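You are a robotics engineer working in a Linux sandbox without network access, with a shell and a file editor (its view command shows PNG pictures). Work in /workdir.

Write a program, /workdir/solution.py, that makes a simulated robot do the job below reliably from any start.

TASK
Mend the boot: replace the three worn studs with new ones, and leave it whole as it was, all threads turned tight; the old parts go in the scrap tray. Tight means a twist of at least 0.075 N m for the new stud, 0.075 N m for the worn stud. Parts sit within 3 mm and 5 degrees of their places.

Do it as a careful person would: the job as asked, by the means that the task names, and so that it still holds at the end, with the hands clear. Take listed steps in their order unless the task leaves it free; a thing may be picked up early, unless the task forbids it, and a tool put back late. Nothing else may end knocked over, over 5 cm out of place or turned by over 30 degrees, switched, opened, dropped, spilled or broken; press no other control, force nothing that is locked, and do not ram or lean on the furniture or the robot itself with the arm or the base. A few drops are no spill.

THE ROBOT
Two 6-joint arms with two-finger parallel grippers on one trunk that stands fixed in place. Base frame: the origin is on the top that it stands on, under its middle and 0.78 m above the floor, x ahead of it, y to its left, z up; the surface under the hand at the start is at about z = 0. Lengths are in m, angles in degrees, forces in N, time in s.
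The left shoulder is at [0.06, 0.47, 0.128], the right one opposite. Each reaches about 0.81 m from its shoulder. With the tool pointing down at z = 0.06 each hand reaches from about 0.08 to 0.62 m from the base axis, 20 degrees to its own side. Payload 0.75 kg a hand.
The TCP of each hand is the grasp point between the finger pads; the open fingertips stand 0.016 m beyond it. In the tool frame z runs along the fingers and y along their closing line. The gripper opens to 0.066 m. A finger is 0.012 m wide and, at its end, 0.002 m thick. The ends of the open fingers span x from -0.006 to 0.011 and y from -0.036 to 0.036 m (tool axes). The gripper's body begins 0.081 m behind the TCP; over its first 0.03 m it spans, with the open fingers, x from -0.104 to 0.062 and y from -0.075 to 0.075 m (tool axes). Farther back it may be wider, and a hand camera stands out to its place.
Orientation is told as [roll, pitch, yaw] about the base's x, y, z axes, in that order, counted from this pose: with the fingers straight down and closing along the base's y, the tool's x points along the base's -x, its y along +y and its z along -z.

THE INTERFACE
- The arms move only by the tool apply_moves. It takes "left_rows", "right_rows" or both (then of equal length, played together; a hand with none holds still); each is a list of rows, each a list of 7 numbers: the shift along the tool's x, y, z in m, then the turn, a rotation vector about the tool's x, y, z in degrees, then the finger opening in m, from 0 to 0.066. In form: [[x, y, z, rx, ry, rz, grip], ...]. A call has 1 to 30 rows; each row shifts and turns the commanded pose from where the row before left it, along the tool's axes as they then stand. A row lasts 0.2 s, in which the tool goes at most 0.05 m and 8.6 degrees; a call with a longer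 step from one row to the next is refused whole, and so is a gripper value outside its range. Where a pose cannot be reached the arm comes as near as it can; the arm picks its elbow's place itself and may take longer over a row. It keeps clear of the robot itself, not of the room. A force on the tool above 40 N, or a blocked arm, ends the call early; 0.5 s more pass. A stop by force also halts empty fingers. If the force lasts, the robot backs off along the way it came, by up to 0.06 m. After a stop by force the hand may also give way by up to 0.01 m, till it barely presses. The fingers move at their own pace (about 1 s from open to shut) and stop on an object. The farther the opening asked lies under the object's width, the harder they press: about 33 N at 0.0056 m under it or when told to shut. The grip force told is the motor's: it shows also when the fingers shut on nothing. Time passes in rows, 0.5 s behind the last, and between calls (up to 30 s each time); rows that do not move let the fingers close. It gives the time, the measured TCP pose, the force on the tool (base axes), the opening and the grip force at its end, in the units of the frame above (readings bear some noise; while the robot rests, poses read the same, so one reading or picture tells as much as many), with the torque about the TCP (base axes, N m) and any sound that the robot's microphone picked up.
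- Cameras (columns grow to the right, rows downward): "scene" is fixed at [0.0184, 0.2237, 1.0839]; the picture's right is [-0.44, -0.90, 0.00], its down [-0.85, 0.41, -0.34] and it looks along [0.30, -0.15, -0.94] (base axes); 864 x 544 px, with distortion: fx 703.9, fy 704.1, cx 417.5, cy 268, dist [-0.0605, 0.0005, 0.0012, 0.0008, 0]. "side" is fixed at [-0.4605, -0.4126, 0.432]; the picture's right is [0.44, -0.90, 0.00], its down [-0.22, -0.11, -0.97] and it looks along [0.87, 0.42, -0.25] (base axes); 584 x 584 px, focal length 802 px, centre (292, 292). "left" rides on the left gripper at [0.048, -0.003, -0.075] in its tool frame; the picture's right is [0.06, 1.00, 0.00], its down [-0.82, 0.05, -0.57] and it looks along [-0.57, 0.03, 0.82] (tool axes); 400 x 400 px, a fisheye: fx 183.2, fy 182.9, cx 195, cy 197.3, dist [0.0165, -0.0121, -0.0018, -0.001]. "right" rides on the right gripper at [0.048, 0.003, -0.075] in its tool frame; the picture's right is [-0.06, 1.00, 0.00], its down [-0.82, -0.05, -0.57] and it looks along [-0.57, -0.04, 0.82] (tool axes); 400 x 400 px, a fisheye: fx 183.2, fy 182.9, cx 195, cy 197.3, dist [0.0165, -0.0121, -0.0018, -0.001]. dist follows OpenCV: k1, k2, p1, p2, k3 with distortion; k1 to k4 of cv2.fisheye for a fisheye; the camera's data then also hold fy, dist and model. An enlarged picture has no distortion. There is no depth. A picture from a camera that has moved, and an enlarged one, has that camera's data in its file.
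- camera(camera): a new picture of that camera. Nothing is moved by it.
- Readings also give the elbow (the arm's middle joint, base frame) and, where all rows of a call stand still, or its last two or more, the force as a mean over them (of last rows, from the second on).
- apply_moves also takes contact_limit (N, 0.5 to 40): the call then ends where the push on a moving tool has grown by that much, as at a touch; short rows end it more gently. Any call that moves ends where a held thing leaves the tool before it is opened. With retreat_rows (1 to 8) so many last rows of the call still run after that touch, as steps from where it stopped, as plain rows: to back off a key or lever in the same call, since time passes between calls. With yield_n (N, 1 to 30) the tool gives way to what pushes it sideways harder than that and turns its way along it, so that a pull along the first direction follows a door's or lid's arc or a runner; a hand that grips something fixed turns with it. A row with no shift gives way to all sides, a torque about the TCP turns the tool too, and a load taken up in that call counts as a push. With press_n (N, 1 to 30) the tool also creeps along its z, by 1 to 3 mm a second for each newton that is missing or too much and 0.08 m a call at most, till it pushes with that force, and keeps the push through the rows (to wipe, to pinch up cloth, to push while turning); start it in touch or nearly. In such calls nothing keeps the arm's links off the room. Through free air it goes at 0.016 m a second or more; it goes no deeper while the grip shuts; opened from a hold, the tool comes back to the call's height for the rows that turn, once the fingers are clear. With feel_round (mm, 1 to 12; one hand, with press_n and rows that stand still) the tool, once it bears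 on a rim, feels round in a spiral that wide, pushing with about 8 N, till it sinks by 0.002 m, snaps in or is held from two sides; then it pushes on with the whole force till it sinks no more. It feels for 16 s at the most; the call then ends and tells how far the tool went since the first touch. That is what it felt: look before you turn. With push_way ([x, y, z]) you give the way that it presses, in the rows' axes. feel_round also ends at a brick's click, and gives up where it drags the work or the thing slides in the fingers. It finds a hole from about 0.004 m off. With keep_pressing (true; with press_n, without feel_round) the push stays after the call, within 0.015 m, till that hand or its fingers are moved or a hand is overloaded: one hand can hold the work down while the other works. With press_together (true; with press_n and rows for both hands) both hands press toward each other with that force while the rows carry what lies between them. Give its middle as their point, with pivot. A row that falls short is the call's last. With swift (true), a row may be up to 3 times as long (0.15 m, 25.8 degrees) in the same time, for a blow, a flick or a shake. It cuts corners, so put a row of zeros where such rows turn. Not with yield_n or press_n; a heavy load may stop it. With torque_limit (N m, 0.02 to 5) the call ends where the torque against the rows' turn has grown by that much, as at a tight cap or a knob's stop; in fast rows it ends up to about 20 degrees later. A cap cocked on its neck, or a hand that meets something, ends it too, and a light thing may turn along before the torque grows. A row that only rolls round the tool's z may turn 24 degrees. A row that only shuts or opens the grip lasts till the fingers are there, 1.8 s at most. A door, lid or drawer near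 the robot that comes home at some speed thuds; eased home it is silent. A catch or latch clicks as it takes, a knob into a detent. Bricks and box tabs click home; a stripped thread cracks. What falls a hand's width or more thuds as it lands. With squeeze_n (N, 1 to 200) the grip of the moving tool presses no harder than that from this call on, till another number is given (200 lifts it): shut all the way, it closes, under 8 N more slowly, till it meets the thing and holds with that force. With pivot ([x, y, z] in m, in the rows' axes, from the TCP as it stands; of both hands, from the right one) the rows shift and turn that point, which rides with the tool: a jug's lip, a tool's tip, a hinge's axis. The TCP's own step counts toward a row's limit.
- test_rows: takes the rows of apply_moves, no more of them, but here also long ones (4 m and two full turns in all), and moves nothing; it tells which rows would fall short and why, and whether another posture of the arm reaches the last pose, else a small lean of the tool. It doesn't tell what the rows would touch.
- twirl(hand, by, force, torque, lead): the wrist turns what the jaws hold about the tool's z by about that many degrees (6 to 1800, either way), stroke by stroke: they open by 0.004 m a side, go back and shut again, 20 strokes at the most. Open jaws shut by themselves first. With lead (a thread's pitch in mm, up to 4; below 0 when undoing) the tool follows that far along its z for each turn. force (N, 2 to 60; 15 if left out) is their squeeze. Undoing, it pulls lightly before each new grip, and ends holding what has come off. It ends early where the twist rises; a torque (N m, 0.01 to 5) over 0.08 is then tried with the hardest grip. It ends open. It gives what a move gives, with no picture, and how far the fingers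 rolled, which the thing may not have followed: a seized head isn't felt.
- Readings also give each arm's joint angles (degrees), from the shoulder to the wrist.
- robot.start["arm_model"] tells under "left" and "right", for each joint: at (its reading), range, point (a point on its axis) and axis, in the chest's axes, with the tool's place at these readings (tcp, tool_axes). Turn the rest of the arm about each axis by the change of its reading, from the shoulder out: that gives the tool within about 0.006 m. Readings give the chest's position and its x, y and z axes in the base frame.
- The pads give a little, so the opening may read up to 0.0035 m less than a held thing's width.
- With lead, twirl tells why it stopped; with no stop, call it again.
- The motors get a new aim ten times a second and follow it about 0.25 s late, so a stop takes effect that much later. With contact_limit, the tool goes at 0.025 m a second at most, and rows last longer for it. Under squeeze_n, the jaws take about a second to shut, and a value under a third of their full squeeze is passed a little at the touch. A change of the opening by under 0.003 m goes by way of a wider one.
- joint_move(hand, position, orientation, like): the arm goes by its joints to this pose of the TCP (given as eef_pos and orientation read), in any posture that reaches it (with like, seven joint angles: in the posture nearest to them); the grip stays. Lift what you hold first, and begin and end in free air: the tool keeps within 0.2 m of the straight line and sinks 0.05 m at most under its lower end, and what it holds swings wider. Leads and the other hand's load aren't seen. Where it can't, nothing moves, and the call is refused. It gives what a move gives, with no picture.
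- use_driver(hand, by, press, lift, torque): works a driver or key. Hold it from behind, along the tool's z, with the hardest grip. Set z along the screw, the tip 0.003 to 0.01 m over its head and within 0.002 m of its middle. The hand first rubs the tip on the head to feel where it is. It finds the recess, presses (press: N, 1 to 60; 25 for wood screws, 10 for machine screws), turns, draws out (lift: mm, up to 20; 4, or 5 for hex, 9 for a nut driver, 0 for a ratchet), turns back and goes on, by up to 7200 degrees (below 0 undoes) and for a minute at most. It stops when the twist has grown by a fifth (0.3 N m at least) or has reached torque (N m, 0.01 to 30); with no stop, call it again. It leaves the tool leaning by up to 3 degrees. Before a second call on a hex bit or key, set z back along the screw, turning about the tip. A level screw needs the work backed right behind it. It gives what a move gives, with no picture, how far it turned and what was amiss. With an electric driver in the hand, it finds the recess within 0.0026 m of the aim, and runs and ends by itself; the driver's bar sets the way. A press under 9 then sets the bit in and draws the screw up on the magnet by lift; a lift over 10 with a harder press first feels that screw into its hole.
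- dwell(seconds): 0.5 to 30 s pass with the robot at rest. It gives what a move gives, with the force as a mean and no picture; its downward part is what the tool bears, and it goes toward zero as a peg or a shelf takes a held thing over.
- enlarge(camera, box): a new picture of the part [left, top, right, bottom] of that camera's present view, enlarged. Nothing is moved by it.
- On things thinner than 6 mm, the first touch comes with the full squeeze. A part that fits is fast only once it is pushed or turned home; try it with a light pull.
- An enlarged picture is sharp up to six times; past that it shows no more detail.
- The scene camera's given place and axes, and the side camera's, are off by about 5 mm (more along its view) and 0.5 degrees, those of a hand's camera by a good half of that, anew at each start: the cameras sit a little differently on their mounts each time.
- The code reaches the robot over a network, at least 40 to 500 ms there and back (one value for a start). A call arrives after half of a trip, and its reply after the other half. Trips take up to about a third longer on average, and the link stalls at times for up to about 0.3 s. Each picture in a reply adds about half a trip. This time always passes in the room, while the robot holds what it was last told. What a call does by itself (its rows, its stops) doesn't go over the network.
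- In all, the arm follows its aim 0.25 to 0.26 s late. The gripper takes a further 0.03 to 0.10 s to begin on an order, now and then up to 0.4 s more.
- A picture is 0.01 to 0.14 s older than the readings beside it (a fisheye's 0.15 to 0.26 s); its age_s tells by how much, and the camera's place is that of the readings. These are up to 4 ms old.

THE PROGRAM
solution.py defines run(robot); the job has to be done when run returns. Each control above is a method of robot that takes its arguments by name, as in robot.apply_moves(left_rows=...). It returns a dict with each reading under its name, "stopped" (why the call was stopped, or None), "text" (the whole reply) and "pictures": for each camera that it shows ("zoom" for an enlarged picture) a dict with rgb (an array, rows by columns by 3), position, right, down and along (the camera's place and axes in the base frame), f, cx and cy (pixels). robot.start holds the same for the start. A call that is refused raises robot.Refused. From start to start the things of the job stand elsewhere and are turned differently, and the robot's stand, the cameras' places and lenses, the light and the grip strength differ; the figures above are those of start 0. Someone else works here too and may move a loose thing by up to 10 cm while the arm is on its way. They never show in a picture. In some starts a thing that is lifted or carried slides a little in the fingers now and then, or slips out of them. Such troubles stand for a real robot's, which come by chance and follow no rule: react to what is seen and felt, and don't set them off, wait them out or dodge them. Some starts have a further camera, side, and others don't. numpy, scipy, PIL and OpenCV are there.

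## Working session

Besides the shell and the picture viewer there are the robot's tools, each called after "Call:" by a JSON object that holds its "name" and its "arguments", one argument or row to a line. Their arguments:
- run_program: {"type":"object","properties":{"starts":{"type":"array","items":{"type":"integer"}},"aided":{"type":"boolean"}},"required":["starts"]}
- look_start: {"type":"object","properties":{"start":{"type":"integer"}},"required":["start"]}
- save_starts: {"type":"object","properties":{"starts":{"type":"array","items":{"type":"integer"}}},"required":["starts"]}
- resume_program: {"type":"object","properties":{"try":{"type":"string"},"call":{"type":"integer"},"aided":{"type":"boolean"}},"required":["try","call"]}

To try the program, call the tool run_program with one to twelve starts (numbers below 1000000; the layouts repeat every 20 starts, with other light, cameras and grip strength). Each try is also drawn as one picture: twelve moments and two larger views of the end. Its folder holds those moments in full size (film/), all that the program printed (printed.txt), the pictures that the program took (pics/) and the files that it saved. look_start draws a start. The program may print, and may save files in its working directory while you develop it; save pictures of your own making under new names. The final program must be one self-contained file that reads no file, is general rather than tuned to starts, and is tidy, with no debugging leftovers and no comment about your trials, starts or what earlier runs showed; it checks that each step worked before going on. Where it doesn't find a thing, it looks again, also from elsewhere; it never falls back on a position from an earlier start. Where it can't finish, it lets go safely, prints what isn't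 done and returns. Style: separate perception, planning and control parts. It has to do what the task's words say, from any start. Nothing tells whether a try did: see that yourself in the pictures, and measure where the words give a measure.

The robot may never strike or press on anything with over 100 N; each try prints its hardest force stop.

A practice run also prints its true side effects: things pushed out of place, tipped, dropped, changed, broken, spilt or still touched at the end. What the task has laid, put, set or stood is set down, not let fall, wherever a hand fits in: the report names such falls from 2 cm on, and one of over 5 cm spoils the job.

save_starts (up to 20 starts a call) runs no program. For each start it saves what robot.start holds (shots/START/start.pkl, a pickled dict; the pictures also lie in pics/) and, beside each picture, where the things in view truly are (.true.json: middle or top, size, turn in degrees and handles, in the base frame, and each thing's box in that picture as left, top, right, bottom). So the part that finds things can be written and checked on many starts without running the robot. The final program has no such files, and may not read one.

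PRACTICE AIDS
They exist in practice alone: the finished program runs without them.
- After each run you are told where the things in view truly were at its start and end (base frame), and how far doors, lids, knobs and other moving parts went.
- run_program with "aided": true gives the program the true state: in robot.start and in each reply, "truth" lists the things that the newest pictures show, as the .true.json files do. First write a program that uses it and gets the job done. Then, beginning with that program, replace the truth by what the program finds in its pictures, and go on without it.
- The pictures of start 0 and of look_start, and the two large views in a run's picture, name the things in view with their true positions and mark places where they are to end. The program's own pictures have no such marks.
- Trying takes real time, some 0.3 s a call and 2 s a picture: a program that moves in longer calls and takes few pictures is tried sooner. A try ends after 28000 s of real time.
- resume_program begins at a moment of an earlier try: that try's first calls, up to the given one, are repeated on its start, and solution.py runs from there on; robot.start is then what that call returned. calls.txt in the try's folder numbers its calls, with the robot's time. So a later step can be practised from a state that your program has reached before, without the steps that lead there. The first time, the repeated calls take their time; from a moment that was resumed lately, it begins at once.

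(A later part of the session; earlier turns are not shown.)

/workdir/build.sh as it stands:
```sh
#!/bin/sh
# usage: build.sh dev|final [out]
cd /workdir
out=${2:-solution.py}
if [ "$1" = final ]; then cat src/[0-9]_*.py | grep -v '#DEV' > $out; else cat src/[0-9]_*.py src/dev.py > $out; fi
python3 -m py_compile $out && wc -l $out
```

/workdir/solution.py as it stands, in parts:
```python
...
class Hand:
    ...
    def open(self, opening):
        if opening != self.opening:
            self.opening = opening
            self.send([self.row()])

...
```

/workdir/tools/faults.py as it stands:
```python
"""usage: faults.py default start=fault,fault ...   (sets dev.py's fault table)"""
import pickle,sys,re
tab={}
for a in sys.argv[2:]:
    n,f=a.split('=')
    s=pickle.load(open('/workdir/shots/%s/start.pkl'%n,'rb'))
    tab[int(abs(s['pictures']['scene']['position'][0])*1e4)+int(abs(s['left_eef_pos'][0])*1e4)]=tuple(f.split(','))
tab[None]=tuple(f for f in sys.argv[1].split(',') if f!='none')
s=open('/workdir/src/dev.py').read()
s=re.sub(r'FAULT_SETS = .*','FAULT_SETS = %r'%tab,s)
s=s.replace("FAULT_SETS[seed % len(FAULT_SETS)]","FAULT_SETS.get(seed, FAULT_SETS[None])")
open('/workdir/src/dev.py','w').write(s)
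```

Call:
{"name": "run_program", "arguments": {
  "starts": [1240,2362,3484,4507,5628,6750,7871,8993,10014,11136,12257,13379],
  "aided": false
}}

```text
start 1240: the program ran to its end; ended at 1055 s after 538 calls; force stops 0; side effects: none; picture: runs/032_start1240/film.png
truly, at the start (base frame, m): new stud middle [0.405, 0.035, 0.148], turned 180.0 degrees; new stud middle [0.255, 0.09, 0.032], turned 180.0 degrees; new stud middle [0.255, 0.043, 0.032], turned 180.0 degrees; new stud middle [0.35, -0.091, 0.148], turned 180.0 degrees; new stud middle [0.412, -0.151, 0.148], turned 180.0 degrees; new stud middle [0.255, -0.004, 0.032], turned 180.0 degrees; worn stud middle [0.36, 0.035, 0.145], turned 180.0 degrees; worn stud middle [0.414, -0.091, 0.145], turned 180.0 degrees; worn stud middle [0.352, -0.151, 0.145], turned 180.0 degrees; scrap tray top [0.268, -0.19, 0.016], turned 180.0 degrees; black football boot middle [0.383, -0.071, 0.078], turned 180.0 degrees; scrap tray middle [0.268, -0.19, 0.023], turned 180.0 degrees; iron last middle [0.33, -0.07, 0.051], turned 180.0 degrees; microfibre cloth middle [0.37, 0.57, 0.006]; sponge middle [0.29, 0.3, 0.016]; nail brush middle [0.45, 0.3, 0.017], turned 10.0 degrees
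truly, at the end (base frame, m): new stud middle [0.406, 0.035, 0.148], turned 180.0 degrees; new stud middle [0.361, 0.035, 0.148], turned -155.0 degrees; new stud middle [0.353, -0.151, 0.148], turned -97.0 degrees; new stud middle [0.351, -0.091, 0.148], turned 180.0 degrees; new stud middle [0.413, -0.151, 0.148], turned 180.0 degrees; new stud middle [0.415, -0.091, 0.148], turned -158.0 degrees; worn stud middle [0.282, -0.197, 0.024], turned 26.0 degrees; worn stud middle [0.26, -0.18, 0.026], turned -65.0 degrees; worn stud middle [0.26, -0.217, 0.026], turned -68.0 degrees; scrap tray top [0.269, -0.189, 0.016], turned 180.0 degrees; loafer middle [0.36, -0.42, 0.042], turned 0.0 degrees; loafer middle [0.36, -0.54, 0.042], turned 0.0 degrees; microfibre cloth middle [0.37, 0.57, 0.006]; sponge middle [0.29, 0.3, 0.016]; nail brush middle [0.45, 0.3, 0.017], turned 10.0 degrees; spray bottle trigger middle [0.616, 0.262, 0.225], turned to -0.0 degrees (shut 0.0, open 20.0)
truly, parts that move: spray bottle trigger turns from 0 (shut) to 20 (open) degrees: -0 at the start, -0 to -0 on the way, -0 at the end; middle drawer of the bench slides from 0 (shut) to 360 (open) mm: 0 at the start, 0 to 0 on the way, 0 at the end
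The boot is mended.

start 2362: the program ran to its end; ended at 1029 s after 518 calls; force stops 0; side effects: none; picture: runs/032_start2362/film.png
truly, at the start (base frame, m): new stud middle [0.405, 0.035, 0.148], turned 180.0 degrees; new stud middle [0.255, 0.09, 0.032], turned 180.0 degrees; new stud middle [0.255, 0.043, 0.032], turned 180.0 degrees; new stud middle [0.35, -0.091, 0.148], turned 180.0 degrees; new stud middle [0.412, -0.151, 0.148], turned 180.0 degrees; new stud middle [0.255, -0.004, 0.032], turned 180.0 degrees; worn stud middle [0.36, 0.035, 0.145], turned 180.0 degrees; worn stud middle [0.414, -0.091, 0.145], turned 180.0 degrees; worn stud middle [0.352, -0.151, 0.145], turned 180.0 degrees; scrap tray top [0.268, -0.19, 0.016], turned 180.0 degrees; black football boot middle [0.383, -0.071, 0.078], turned 180.0 degrees; scrap tray middle [0.268, -0.19, 0.023], turned 180.0 degrees; iron last middle [0.33, -0.07, 0.051], turned 180.0 degrees; microfibre cloth middle [0.37, 0.57, 0.006]; sponge middle [0.29, 0.3, 0.016]; loafer middle [0.36, -0.42, 0.042], turned 0.0 degrees
truly, at the end (base frame, m): new stud middle [0.405, 0.035, 0.148], turned 180.0 degrees; new stud middle [0.36, 0.035, 0.148], turned 160.0 degrees; new stud middle [0.414, -0.091, 0.148], turned -113.0 degrees; new stud middle [0.35, -0.091, 0.148], turned 180.0 degrees; new stud middle [0.412, -0.151, 0.148], turned 180.0 degrees; new stud middle [0.352, -0.151, 0.148], turned -158.0 degrees; worn stud middle [0.273, -0.161, 0.024], turned 26.0 degrees; worn stud middle [0.259, -0.19, 0.026], turned -66.0 degrees; worn stud middle [0.259, -0.236, 0.024], turned -4.0 degrees; scrap tray top [0.268, -0.19, 0.016], turned -180.0 degrees; loafer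 middle [0.36, -0.42, 0.042], turned 0.0 degrees; loafer middle [0.36, -0.54, 0.042], turned 0.0 degrees; microfibre cloth middle [0.37, 0.57, 0.006]; sponge middle [0.29, 0.3, 0.016]; nail brush middle [0.45, 0.3, 0.017], turned 10.0 degrees; spray bottle trigger middle [0.616, 0.262, 0.225], turned to -0.0 degrees (shut 0.0, open 20.0)
truly, parts that move: spray bottle trigger turns from 0 (shut) to 20 (open) degrees: -0 at the start, -0 to -0 on the way, -0 at the end
The boot is mended.

start 3484: the program ran to its end; ended at 1025 s after 575 calls; force stops 0; side effects: none; picture: runs/032_start3484/film.png
truly, at the start (base frame, m): new stud middle [0.405, 0.135, 0.148], turned 180.0 degrees; new stud middle [0.255, 0.19, 0.032], turned 180.0 degrees; new stud middle [0.255, 0.143, 0.032], turned 180.0 degrees; new stud middle [0.35, 0.009, 0.148], turned 180.0 degrees; new stud middle [0.412, -0.051, 0.148], turned 180.0 degrees; new stud middle [0.255, 0.096, 0.032], turned 180.0 degrees; worn stud middle [0.36, 0.135, 0.145], turned 180.0 degrees; worn stud middle [0.414, 0.009, 0.145], turned 180.0 degrees; worn stud middle [0.352, -0.051, 0.145], turned 180.0 degrees; scrap tray top [0.268, -0.09, 0.016], turned 180.0 degrees; black football boot middle [0.383, 0.029, 0.078], turned 180.0 degrees; scrap tray middle [0.268, -0.09, 0.023], turned 180.0 degrees; iron last middle [0.33, 0.03, 0.051], turned 180.0 degrees; loafer middle [0.36, -0.32, 0.042], turned 0.0 degrees; sponge middle [0.29, 0.4, 0.016]; spray bottle trigger middle [0.616, 0.362, 0.225], turned to -0.0 degrees (shut 0.0, open 20.0)
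truly, at the end (base frame, m): new stud middle [0.405, 0.135, 0.148], turned 180.0 degrees; new stud middle [0.415, 0.009, 0.148], turned -152.0 degrees; new stud middle [0.36, 0.135, 0.148], turned 107.0 degrees; new stud middle [0.351, 0.009, 0.148], turned 180.0 degrees; new stud middle [0.412, -0.051, 0.148], turned 180.0 degrees; new stud middle [0.352, -0.051, 0.148], turned -164.0 degrees; worn stud middle [0.26, -0.066, 0.026], turned 112.0 degrees; worn stud middle [0.281, -0.082, 0.024], turned 132.0 degrees; worn stud middle [0.263, -0.119, 0.026], turned -61.0 degrees; scrap tray top [0.269, -0.09, 0.016], turned 180.0 degrees; loafer middle [0.36, -0.44, 0.042], turned 0.0 degrees; sponge middle [0.29, 0.4, 0.016]; loafer middle [0.36, -0.32, 0.042], turned 0.0 degrees; nail brush middle [0.45, 0.4, 0.017], turned 10.0 degrees; spray bottle trigger middle [0.616, 0.362, 0.225], turned to -0.0 degrees (shut 0.0, open 20.0); microfibre cloth middle [0.37, 0.67, 0.006]
truly, parts that move: spray bottle trigger turns from 0 (shut) to 20 (open) degrees: -0 at the start, -0 to -0 on the way, -0 at the end; middle drawer of the bench slides from 0 (shut) to 360 (open) mm: 0 at the start, 0 to 0 on the way, 0 at the end
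The boot is mended.

start 4507: the program ran to its end; ended at 972 s after 537 calls; force stops 0; side effects: none; picture: runs/032_start4507/film.png
truly, at the start (base frame, m): new stud middle [0.405, 0.135, 0.148], turned 180.0 degrees; new stud middle [0.255, 0.19, 0.032], turned 180.0 degrees; new stud middle [0.255, 0.143, 0.032], turned 180.0 degrees; new stud middle [0.35, 0.009, 0.148], turned 180.0 degrees; new stud middle [0.412, -0.051, 0.148], turned 180.0 degrees; new stud middle [0.255, 0.096, 0.032], turned 180.0 degrees; worn stud middle [0.36, 0.135, 0.145], turned 180.0 degrees; worn stud middle [0.414, 0.009, 0.145], turned 180.0 degrees; worn stud middle [0.352, -0.051, 0.145], turned 180.0 degrees; scrap tray top [0.268, -0.09, 0.016], turned 180.0 degrees; black football boot middle [0.383, 0.029, 0.078], turned 180.0 degrees; scrap tray middle [0.268, -0.09, 0.023], turned 180.0 degrees; iron last middle [0.33, 0.03, 0.051], turned 180.0 degrees; loafer middle [0.36, -0.32, 0.042], turned 0.0 degrees; sponge middle [0.29, 0.4, 0.016]; spray bottle trigger middle [0.616, 0.362, 0.225], turned to -0.0 degrees (shut 0.0, open 20.0)
truly, at the end (base frame, m): new stud middle [0.405, 0.135, 0.148], turned 180.0 degrees; new stud middle [0.414, 0.009, 0.148], turned -152.0 degrees; new stud middle [0.36, 0.135, 0.148], turned 92.0 degrees; new stud middle [0.35, 0.009, 0.148], turned 180.0 degrees; new stud middle [0.412, -0.051, 0.148], turned 180.0 degrees; new stud middle [0.352, -0.051, 0.148], turned -150.0 degrees; worn stud middle [0.261, -0.068, 0.026], turned 109.0 degrees; worn stud middle [0.274, -0.086, 0.024], turned 51.0 degrees; worn stud middle [0.262, -0.12, 0.026], turned -61.0 degrees; scrap tray top [0.268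, -0.09, 0.016], turned 180.0 degrees; loafer middle [0.36, -0.44, 0.042], turned 0.0 degrees; sponge middle [0.29, 0.4, 0.016]; loafer middle [0.36, -0.32, 0.042], turned 0.0 degrees; nail brush middle [0.45, 0.4, 0.017], turned 10.0 degrees; spray bottle trigger middle [0.616, 0.362, 0.225], turned to -0.0 degrees (shut 0.0, open 20.0); microfibre cloth middle [0.37, 0.67, 0.006]
truly, parts that move: spray bottle trigger turns from 0 (shut) to 20 (open) degrees: -0 at the start, -0 to -0 on the way, -0 at the end
The boot is mended.

start 5628: the program ran to its end; ended at 1062 s after 553 calls; force stops 0; side effects: none; picture: runs/032_start5628/film.png
truly, at the start (base frame, m): new stud middle [0.405, 0.135, 0.148], turned 180.0 degrees; new stud middle [0.255, 0.19, 0.032], turned 180.0 degrees; new stud middle [0.255, 0.143, 0.032], turned 180.0 degrees; new stud middle [0.35, 0.009, 0.148], turned 180.0 degrees; new stud middle [0.412, -0.051, 0.148], turned 180.0 degrees; new stud middle [0.255, 0.096, 0.032], turned 180.0 degrees; worn stud middle [0.36, 0.135, 0.145], turned 180.0 degrees; worn stud middle [0.414, 0.009, 0.145], turned 180.0 degrees; worn stud middle [0.352, -0.051, 0.145], turned 180.0 degrees; scrap tray top [0.268, -0.09, 0.016], turned 180.0 degrees; black football boot middle [0.383, 0.029, 0.078], turned 180.0 degrees; scrap tray middle [0.268, -0.09, 0.023], turned 180.0 degrees; iron last middle [0.33, 0.03, 0.051], turned 180.0 degrees; spray bottle trigger middle [0.616, 0.362, 0.225], turned to -0.0 degrees (shut 0.0, open 20.0); sponge middle [0.29, 0.4, 0.016]; loafer middle [0.36, -0.32, 0.042], turned 0.0 degrees
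truly, at the end (base frame, m): new stud middle [0.405, 0.135, 0.148], turned -180.0 degrees; new stud middle [0.36, 0.135, 0.148], turned -133.0 degrees; new stud middle [0.414, 0.009, 0.148], turned 87.0 degrees; new stud middle [0.35, 0.009, 0.148], turned -180.0 degrees; new stud middle [0.412, -0.051, 0.148], turned -180.0 degrees; new stud middle [0.352, -0.051, 0.148], turned -149.0 degrees; worn stud middle [0.248, -0.058, 0.024], turned 20.0 degrees; worn stud middle [0.261, -0.083, 0.024], turned 120.0 degrees; worn stud middle [0.26, -0.12, 0.026], turned -58.0 degrees; scrap tray top [0.268, -0.09, 0.016], turned -180.0 degrees; loafer middle [0.36, -0.44, 0.042], turned 0.0 degrees; sponge middle [0.29, 0.4, 0.016]; loafer middle [0.36, -0.32, 0.042], turned 0.0 degrees; spray bottle trigger middle [0.616, 0.362, 0.225], turned to -0.0 degrees (shut 0.0, open 20.0); nail brush middle [0.45, 0.4, 0.017], turned 10.0 degrees; microfibre cloth middle [0.37, 0.67, 0.006]
truly, parts that move: spray bottle trigger turns from 0 (shut) to 20 (open) degrees: -0 at the start, -0 to -0 on the way, -0 at the end; middle drawer of the bench slides from 0 (shut) to 360 (open) mm: 0 at the start, 0 to 0 on the way, 0 at the end
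The boot is mended.

start 6750: the program ran to its end; ended at 1017 s after 562 calls; force stops 0; side effects: none; picture: runs/032_start6750/film.png
truly, at the start (base frame, m): new stud middle [0.405, 0.085, 0.148], turned 180.0 degrees; new stud middle [0.255, 0.14, 0.032], turned 180.0 degrees; new stud middle [0.255, 0.093, 0.032], turned 180.0 degrees; new stud middle [0.35, -0.041, 0.148], turned 180.0 degrees; new stud middle [0.412, -0.101, 0.148], turned 180.0 degrees; new stud middle [0.255, 0.046, 0.032], turned 180.0 degrees; worn stud middle [0.36, 0.085, 0.145], turned 180.0 degrees; worn stud middle [0.414, -0.041, 0.145], turned 180.0 degrees; worn stud middle [0.352, -0.101, 0.145], turned 180.0 degrees; scrap tray top [0.268, -0.14, 0.016], turned 180.0 degrees; black football boot middle [0.383, -0.021, 0.078], turned 180.0 degrees; scrap tray middle [0.268, -0.14, 0.023], turned 180.0 degrees; iron last middle [0.33, -0.02, 0.051], turned 180.0 degrees; loafer middle [0.36, -0.37, 0.042], turned 0.0 degrees; sponge middle [0.29, 0.35, 0.016]; spray bottle trigger middle [0.616, 0.312, 0.225], turned to -0.0 degrees (shut 0.0, open 20.0)
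truly, at the end (base frame, m): new stud middle [0.405, 0.085, 0.148], turned -180.0 degrees; new stud middle [0.36, 0.085, 0.148], turned -152.0 degrees; new stud middle [0.414, -0.041, 0.148], turned -169.0 degrees; new stud middle [0.35, -0.041, 0.148], turned -180.0 degrees; new stud middle [0.412, -0.101, 0.148], turned -180.0 degrees; new stud middle [0.352, -0.101, 0.148], turned -154.0 degrees; worn stud middle [0.273, -0.116, 0.024], turned 65.0 degrees; worn stud middle [0.259, -0.14, 0.026], turned -61.0 degrees; worn stud middle [0.259, -0.17, 0.026], turned -65.0 degrees; scrap tray top [0.268, -0.14, 0.016], turned 180.0 degrees; loafer middle [0.36, -0.49, 0.042], turned 0.0 degrees; loafer middle [0.36, -0.37, 0.042], turned 0.0 degrees; sponge middle [0.29, 0.35, 0.016]; nail brush middle [0.45, 0.35, 0.017], turned 10.0 degrees; microfibre cloth middle [0.37, 0.62, 0.006]; spray bottle trigger middle [0.616, 0.312, 0.225], turned to -0.0 degrees (shut 0.0, open 20.0)
truly, parts that move: spray bottle trigger turns from 0 (shut) to 20 (open) degrees: -0 at the start, -0 to -0 on the way, -0 at the end; middle drawer of the bench slides from 0 (shut) to 360 (open) mm: 0 at the start, 0 to 0 on the way, 0 at the end
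The boot is mended.

start 7871: the program ran to its end; ended at 1176 s after 603 calls; force stops 1, the hardest at 40 N; side effects: none; picture: runs/032_start7871/film.png
truly, at the start (base frame, m): new stud middle [0.405, 0.135, 0.148], turned 180.0 degrees; new stud middle [0.255, 0.19, 0.032], turned 180.0 degrees; new stud middle [0.255, 0.143, 0.032], turned 180.0 degrees; new stud middle [0.35, 0.009, 0.148], turned 180.0 degrees; new stud middle [0.412, -0.051, 0.148], turned 180.0 degrees; new stud middle [0.255, 0.096, 0.032], turned 180.0 degrees; worn stud middle [0.36, 0.135, 0.145], turned 180.0 degrees; worn stud middle [0.414, 0.009, 0.145], turned 180.0 degrees; worn stud middle [0.352, -0.051, 0.145], turned 180.0 degrees; scrap tray top [0.268, -0.09, 0.016], turned 180.0 degrees; black football boot middle [0.383, 0.029, 0.078], turned 180.0 degrees; scrap tray middle [0.268, -0.09, 0.023], turned 180.0 degrees; iron last middle [0.33, 0.03, 0.051], turned 180.0 degrees; spray bottle trigger middle [0.616, 0.362, 0.225], turned to -0.0 degrees (shut 0.0, open 20.0); loafer middle [0.36, -0.32, 0.042], turned 0.0 degrees; sponge middle [0.29, 0.4, 0.016]
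truly, at the end (base frame, m): new stud middle [0.405, 0.135, 0.148], turned -180.0 degrees; new stud middle [0.414, 0.009, 0.148], turned -151.0 degrees; new stud middle [0.36, 0.135, 0.148], turned 63.0 degrees; new stud middle [0.35, 0.009, 0.148], turned -180.0 degrees; new stud middle [0.412, -0.051, 0.148], turned -180.0 degrees; new stud middle [0.352, -0.051, 0.148], turned -150.0 degrees; worn stud middle [0.259, -0.059, 0.026], turned 108.0 degrees; worn stud middle [0.262, -0.083, 0.024], turned 125.0 degrees; worn stud middle [0.261, -0.119, 0.026], turned -60.0 degrees; scrap tray top [0.268, -0.09, 0.016], turned -180.0 degrees; loafer middle [0.36, -0.44, 0.042], turned 0.0 degrees; sponge middle [0.29, 0.4, 0.016]; loafer middle [0.36, -0.32, 0.042], turned 0.0 degrees; spray bottle trigger middle [0.616, 0.362, 0.225], turned to -0.0 degrees (shut 0.0, open 20.0); nail brush middle [0.45, 0.4, 0.017], turned 10.0 degrees; microfibre cloth middle [0.37, 0.67, 0.006]
truly, parts that move: spray bottle trigger turns from 0 (shut) to 20 (open) degrees: -0 at the start, -0 to -0 on the way, -0 at the end; middle drawer of the bench slides from 0 (shut) to 360 (open) mm: 0 at the start, 0 to 0 on the way, 0 at the end
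Looking over the bench again: the left hand met something
The boot is mended.

start 8993: the program ran to its end; ended at 971 s after 528 calls; force stops 0; side effects: none; picture: runs/032_start8993/film.png
truly, at the start (base frame, m): new stud middle [0.405, 0.035, 0.148], turned 180.0 degrees; new stud middle [0.255, 0.09, 0.032], turned 180.0 degrees; new stud middle [0.255, 0.043, 0.032], turned 180.0 degrees; new stud middle [0.35, -0.091, 0.148], turned 180.0 degrees; new stud middle [0.412, -0.151, 0.148], turned 180.0 degrees; new stud middle [0.255, -0.004, 0.032], turned 180.0 degrees; worn stud middle [0.36, 0.035, 0.145], turned 180.0 degrees; worn stud middle [0.414, -0.091, 0.145], turned 180.0 degrees; worn stud middle [0.352, -0.151, 0.145], turned 180.0 degrees; scrap tray top [0.268, -0.19, 0.016], turned 180.0 degrees; black football boot middle [0.383, -0.071, 0.078], turned 180.0 degrees; scrap tray middle [0.268, -0.19, 0.023], turned 180.0 degrees; microfibre cloth middle [0.37, 0.57, 0.006]; sponge middle [0.29, 0.3, 0.016]; iron last middle [0.33, -0.07, 0.051], turned 180.0 degrees; loafer middle [0.36, -0.42, 0.042], turned 0.0 degrees
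truly, at the end (base frame, m): new stud middle [0.405, 0.036, 0.148], turned -180.0 degrees; new stud middle [0.36, 0.035, 0.148], turned 175.0 degrees; new stud middle [0.353, -0.151, 0.148], turned -157.0 degrees; new stud middle [0.35, -0.091, 0.148], turned -180.0 degrees; new stud middle [0.413, -0.15, 0.148], turned -180.0 degrees; new stud middle [0.414, -0.09, 0.148], turned 179.0 degrees; worn stud middle [0.281, -0.166, 0.024], turned 27.0 degrees; worn stud middle [0.259, -0.188, 0.026], turned -64.0 degrees; worn stud middle [0.256, -0.217, 0.026], turned -66.0 degrees; scrap tray top [0.269, -0.189, 0.016], turned -180.0 degrees; loafer middle [0.36, -0.42, 0.042], turned 0.0 degrees; loafer middle [0.36, -0.54, 0.042], turned 0.0 degrees; microfibre cloth middle [0.37, 0.57, 0.006]; sponge middle [0.29, 0.3, 0.016]; nail brush middle [0.45, 0.3, 0.017], turned 10.0 degrees; spray bottle trigger middle [0.616, 0.262, 0.225], turned to -0.0 degrees (shut 0.0, open 20.0)
truly, parts that move: spray bottle trigger turns from 0 (shut) to 20 (open) degrees: -0 at the start, -0 to -0 on the way, -0 at the end; middle drawer of the bench slides from 0 (shut) to 360 (open) mm: 0 at the start, 0 to 0 on the way, 0 at the end
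The boot is mended.

start 10014: the program ran to its end; ended at 1130 s after 566 calls; force stops 0; side effects: none; picture: runs/032_start10014/film.png
truly, at the start (base frame, m): new stud middle [0.405, 0.135, 0.148], turned 180.0 degrees; new stud middle [0.255, 0.19, 0.032], turned 180.0 degrees; new stud middle [0.255, 0.143, 0.032], turned 180.0 degrees; new stud middle [0.35, 0.009, 0.148], turned 180.0 degrees; new stud middle [0.412, -0.051, 0.148], turned 180.0 degrees; new stud middle [0.255, 0.096, 0.032], turned 180.0 degrees; worn stud middle [0.36, 0.135, 0.145], turned 180.0 degrees; worn stud middle [0.414, 0.009, 0.145], turned 180.0 degrees; worn stud middle [0.352, -0.051, 0.145], turned 180.0 degrees; scrap tray top [0.268, -0.09, 0.016], turned 180.0 degrees; black football boot middle [0.383, 0.029, 0.078], turned 180.0 degrees; scrap tray middle [0.268, -0.09, 0.023], turned 180.0 degrees; iron last middle [0.33, 0.03, 0.051], turned 180.0 degrees; loafer middle [0.36, -0.32, 0.042], turned 0.0 degrees; sponge middle [0.29, 0.4, 0.016]; spray bottle trigger middle [0.616, 0.362, 0.225], turned to -0.0 degrees (shut 0.0, open 20.0)
truly, at the end (base frame, m): new stud middle [0.405, 0.136, 0.148], turned -180.0 degrees; new stud middle [0.415, 0.01, 0.148], turned -152.0 degrees; new stud middle [0.36, 0.136, 0.148], turned 107.0 degrees; new stud middle [0.351, 0.01, 0.148], turned -180.0 degrees; new stud middle [0.413, -0.05, 0.148], turned -180.0 degrees; new stud middle [0.353, -0.05, 0.148], turned -147.0 degrees; worn stud middle [0.261, -0.057, 0.026], turned 111.0 degrees; worn stud middle [0.264, -0.083, 0.024], turned 124.0 degrees; worn stud middle [0.261, -0.12, 0.026], turned -60.0 degrees; scrap tray top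 [0.269, -0.09, 0.016], turned -180.0 degrees; loafer middle [0.36, -0.44, 0.042], turned 0.0 degrees; sponge middle [0.29, 0.4, 0.016]; spray bottle trigger middle [0.616, 0.362, 0.225], turned to -0.0 degrees (shut 0.0, open 20.0); loafer middle [0.36, -0.32, 0.042], turned 0.0 degrees; nail brush middle [0.45, 0.4, 0.017], turned 10.0 degrees; microfibre cloth middle [0.37, 0.67, 0.006]
truly, parts that move: spray bottle trigger turns from 0 (shut) to 20 (open) degrees: -0 at the start, -0 to -0 on the way, -0 at the end; middle drawer of the bench slides from 0 (shut) to 360 (open) mm: 0 at the start, 0 to 0 on the way, 0 at the end
The boot is mended.

start 11136: the program ran to its end; ended at 933 s after 523 calls; force stops 0; side effects: none; picture: runs/032_start11136/film.png
truly, at the start (base frame, m): new stud middle [0.405, 0.235, 0.148], turned 180.0 degrees; new stud middle [0.255, 0.29, 0.032], turned 180.0 degrees; new stud middle [0.255, 0.243, 0.032], turned 180.0 degrees; new stud middle [0.35, 0.109, 0.148], turned 180.0 degrees; new stud middle [0.412, 0.049, 0.148], turned 180.0 degrees; new stud middle [0.255, 0.196, 0.032], turned 180.0 degrees; worn stud middle [0.36, 0.235, 0.145], turned 180.0 degrees; worn stud middle [0.414, 0.109, 0.145], turned 180.0 degrees; worn stud middle [0.352, 0.049, 0.145], turned 180.0 degrees; scrap tray top [0.268, 0.01, 0.016], turned 180.0 degrees; black football boot middle [0.383, 0.129, 0.078], turned 180.0 degrees; iron last middle [0.33, 0.13, 0.051], turned 180.0 degrees; loafer middle [0.36, -0.34, 0.042], turned 0.0 degrees; scrap tray middle [0.268, 0.01, 0.023], turned 180.0 degrees; loafer middle [0.36, -0.22, 0.042], turned 0.0 degrees; sponge middle [0.29, 0.5, 0.016]
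truly, at the end (base frame, m): new stud middle [0.404, 0.235, 0.148], turned -180.0 degrees; new stud middle [0.359, 0.235, 0.148], turned -123.0 degrees; new stud middle [0.414, 0.109, 0.148], turned 94.0 degrees; new stud middle [0.35, 0.109, 0.148], turned -180.0 degrees; new stud middle [0.412, 0.049, 0.148], turned -180.0 degrees; new stud middle [0.352, 0.049, 0.148], turned 99.0 degrees; worn stud middle [0.263, 0.042, 0.024], turned -26.0 degrees; worn stud middle [0.268, -0.008, 0.026], turned 53.0 degrees; worn stud middle [0.273, 0.018, 0.024], turned -69.0 degrees; scrap tray top [0.268, 0.009, 0.016], turned 180.0 degrees; sponge middle [0.29, 0.5, 0.016]; loafer middle [0.36, -0.34, 0.042], turned 0.0 degrees; spray bottle trigger middle [0.616, 0.463, 0.225], turned to -0.0 degrees (shut 0.0, open 20.0); nail brush middle [0.45, 0.5, 0.017], turned 10.0 degrees; loafer middle [0.36, -0.22, 0.042], turned 0.0 degrees; black football boot middle [0.383, 0.129, 0.078], turned -180.0 degrees
truly, parts that move: spray bottle trigger turns from 0 (shut) to 20 (open) degrees: -0 at the start, -0 to -0 on the way, -0 at the end; middle drawer of the bench slides from 0 (shut) to 360 (open) mm: 0 at the start, 0 to 0 on the way, 0 at the end
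The boot is mended.

start 12257: the program ran to its end; ended at 1010 s after 576 calls; force stops 0; side effects: none; picture: runs/032_start12257/film.png
truly, at the start (base frame, m): new stud middle [0.405, 0.135, 0.148], turned 180.0 degrees; new stud middle [0.255, 0.19, 0.032], turned 180.0 degrees; new stud middle [0.255, 0.143, 0.032], turned 180.0 degrees; new stud middle [0.35, 0.009, 0.148], turned 180.0 degrees; new stud middle [0.412, -0.051, 0.148], turned 180.0 degrees; new stud middle [0.255, 0.096, 0.032], turned 180.0 degrees; worn stud middle [0.36, 0.135, 0.145], turned 180.0 degrees; worn stud middle [0.414, 0.009, 0.145], turned 180.0 degrees; worn stud middle [0.352, -0.051, 0.145], turned 180.0 degrees; scrap tray top [0.268, -0.09, 0.016], turned 180.0 degrees; black football boot middle [0.383, 0.029, 0.078], turned 180.0 degrees; scrap tray middle [0.268, -0.09, 0.023], turned 180.0 degrees; iron last middle [0.33, 0.03, 0.051], turned 180.0 degrees; sponge middle [0.29, 0.4, 0.016]; loafer middle [0.36, -0.32, 0.042], turned 0.0 degrees; spray bottle trigger middle [0.616, 0.362, 0.225], turned to -0.0 degrees (shut 0.0, open 20.0)
truly, at the end (base frame, m): new stud middle [0.405, 0.135, 0.148], turned -180.0 degrees; new stud middle [0.414, 0.009, 0.148], turned -137.0 degrees; new stud middle [0.36, 0.135, 0.148], turned 92.0 degrees; new stud middle [0.35, 0.009, 0.148], turned -180.0 degrees; new stud middle [0.412, -0.051, 0.148], turned -180.0 degrees; new stud middle [0.352, -0.051, 0.148], turned -150.0 degrees; worn stud middle [0.251, -0.07, 0.024], turned 127.0 degrees; worn stud middle [0.272, -0.091, 0.026], turned 52.0 degrees; worn stud middle [0.258, -0.121, 0.026], turned -59.0 degrees; scrap tray top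 [0.268, -0.09, 0.016], turned -180.0 degrees; loafer middle [0.36, -0.44, 0.042], turned 0.0 degrees; sponge middle [0.29, 0.4, 0.016]; loafer middle [0.36, -0.32, 0.042], turned 0.0 degrees; spray bottle trigger middle [0.616, 0.362, 0.225], turned to -0.0 degrees (shut 0.0, open 20.0); nail brush middle [0.45, 0.4, 0.017], turned 10.0 degrees; microfibre cloth middle [0.37, 0.67, 0.006]
truly, parts that move: spray bottle trigger turns from 0 (shut) to 20 (open) degrees: -0 at the start, -0 to -0 on the way, -0 at the end
The boot is mended.

start 13379: the program ran to its end; ended at 1093 s after 581 calls; force stops 0; side effects: none; picture: runs/032_start13379/film.png
truly, at the start (base frame, m): new stud middle [0.405, 0.185, 0.148], turned 180.0 degrees; new stud middle [0.255, 0.24, 0.032], turned 180.0 degrees; new stud middle [0.255, 0.193, 0.032], turned 180.0 degrees; new stud middle [0.35, 0.059, 0.148], turned 180.0 degrees; new stud middle [0.412, -0.001, 0.148], turned 180.0 degrees; new stud middle [0.255, 0.146, 0.032], turned 180.0 degrees; worn stud middle [0.36, 0.185, 0.145], turned 180.0 degrees; worn stud middle [0.414, 0.059, 0.145], turned 180.0 degrees; worn stud middle [0.352, -0.001, 0.145], turned 180.0 degrees; scrap tray top [0.268, -0.04, 0.016], turned 180.0 degrees; black football boot middle [0.383, 0.079, 0.078], turned 180.0 degrees; scrap tray middle [0.268, -0.04, 0.023], turned 180.0 degrees; iron last middle [0.33, 0.08, 0.051], turned 180.0 degrees; loafer middle [0.36, -0.27, 0.042], turned 0.0 degrees; sponge middle [0.29, 0.45, 0.016]; nail brush middle [0.45, 0.45, 0.017], turned 10.0 degrees
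truly, at the end (base frame, m): new stud middle [0.404, 0.185, 0.148], turned 180.0 degrees; new stud middle [0.359, 0.185, 0.148], turned -129.0 degrees; new stud middle [0.414, 0.059, 0.148], turned 91.0 degrees; new stud middle [0.35, 0.059, 0.148], turned 180.0 degrees; new stud middle [0.412, -0.001, 0.148], turned 180.0 degrees; new stud middle [0.352, -0.001, 0.148], turned 81.0 degrees; worn stud middle [0.259, -0.007, 0.026], turned -38.0 degrees; worn stud middle [0.258, -0.037, 0.026], turned 111.0 degrees; worn stud middle [0.26, -0.07, 0.026], turned 50.0 degrees; scrap tray top [0.268, -0.04, 0.016], turned 180.0 degrees; sponge middle [0.29, 0.45, 0.016]; loafer middle [0.36, -0.39, 0.042], turned 0.0 degrees; nail brush middle [0.45, 0.45, 0.017], turned 10.0 degrees; loafer middle [0.36, -0.27, 0.042], turned 0.0 degrees; microfibre cloth middle [0.37, 0.72, 0.006]; water jug middle [0.635, 0.57, 0.09], turned -70.0 degrees
truly, parts that move: spray bottle trigger turns from 0 (shut) to 20 (open) degrees: -0 at the start, -0 to -0 on the way, -0 at the end
The boot is mended.
```

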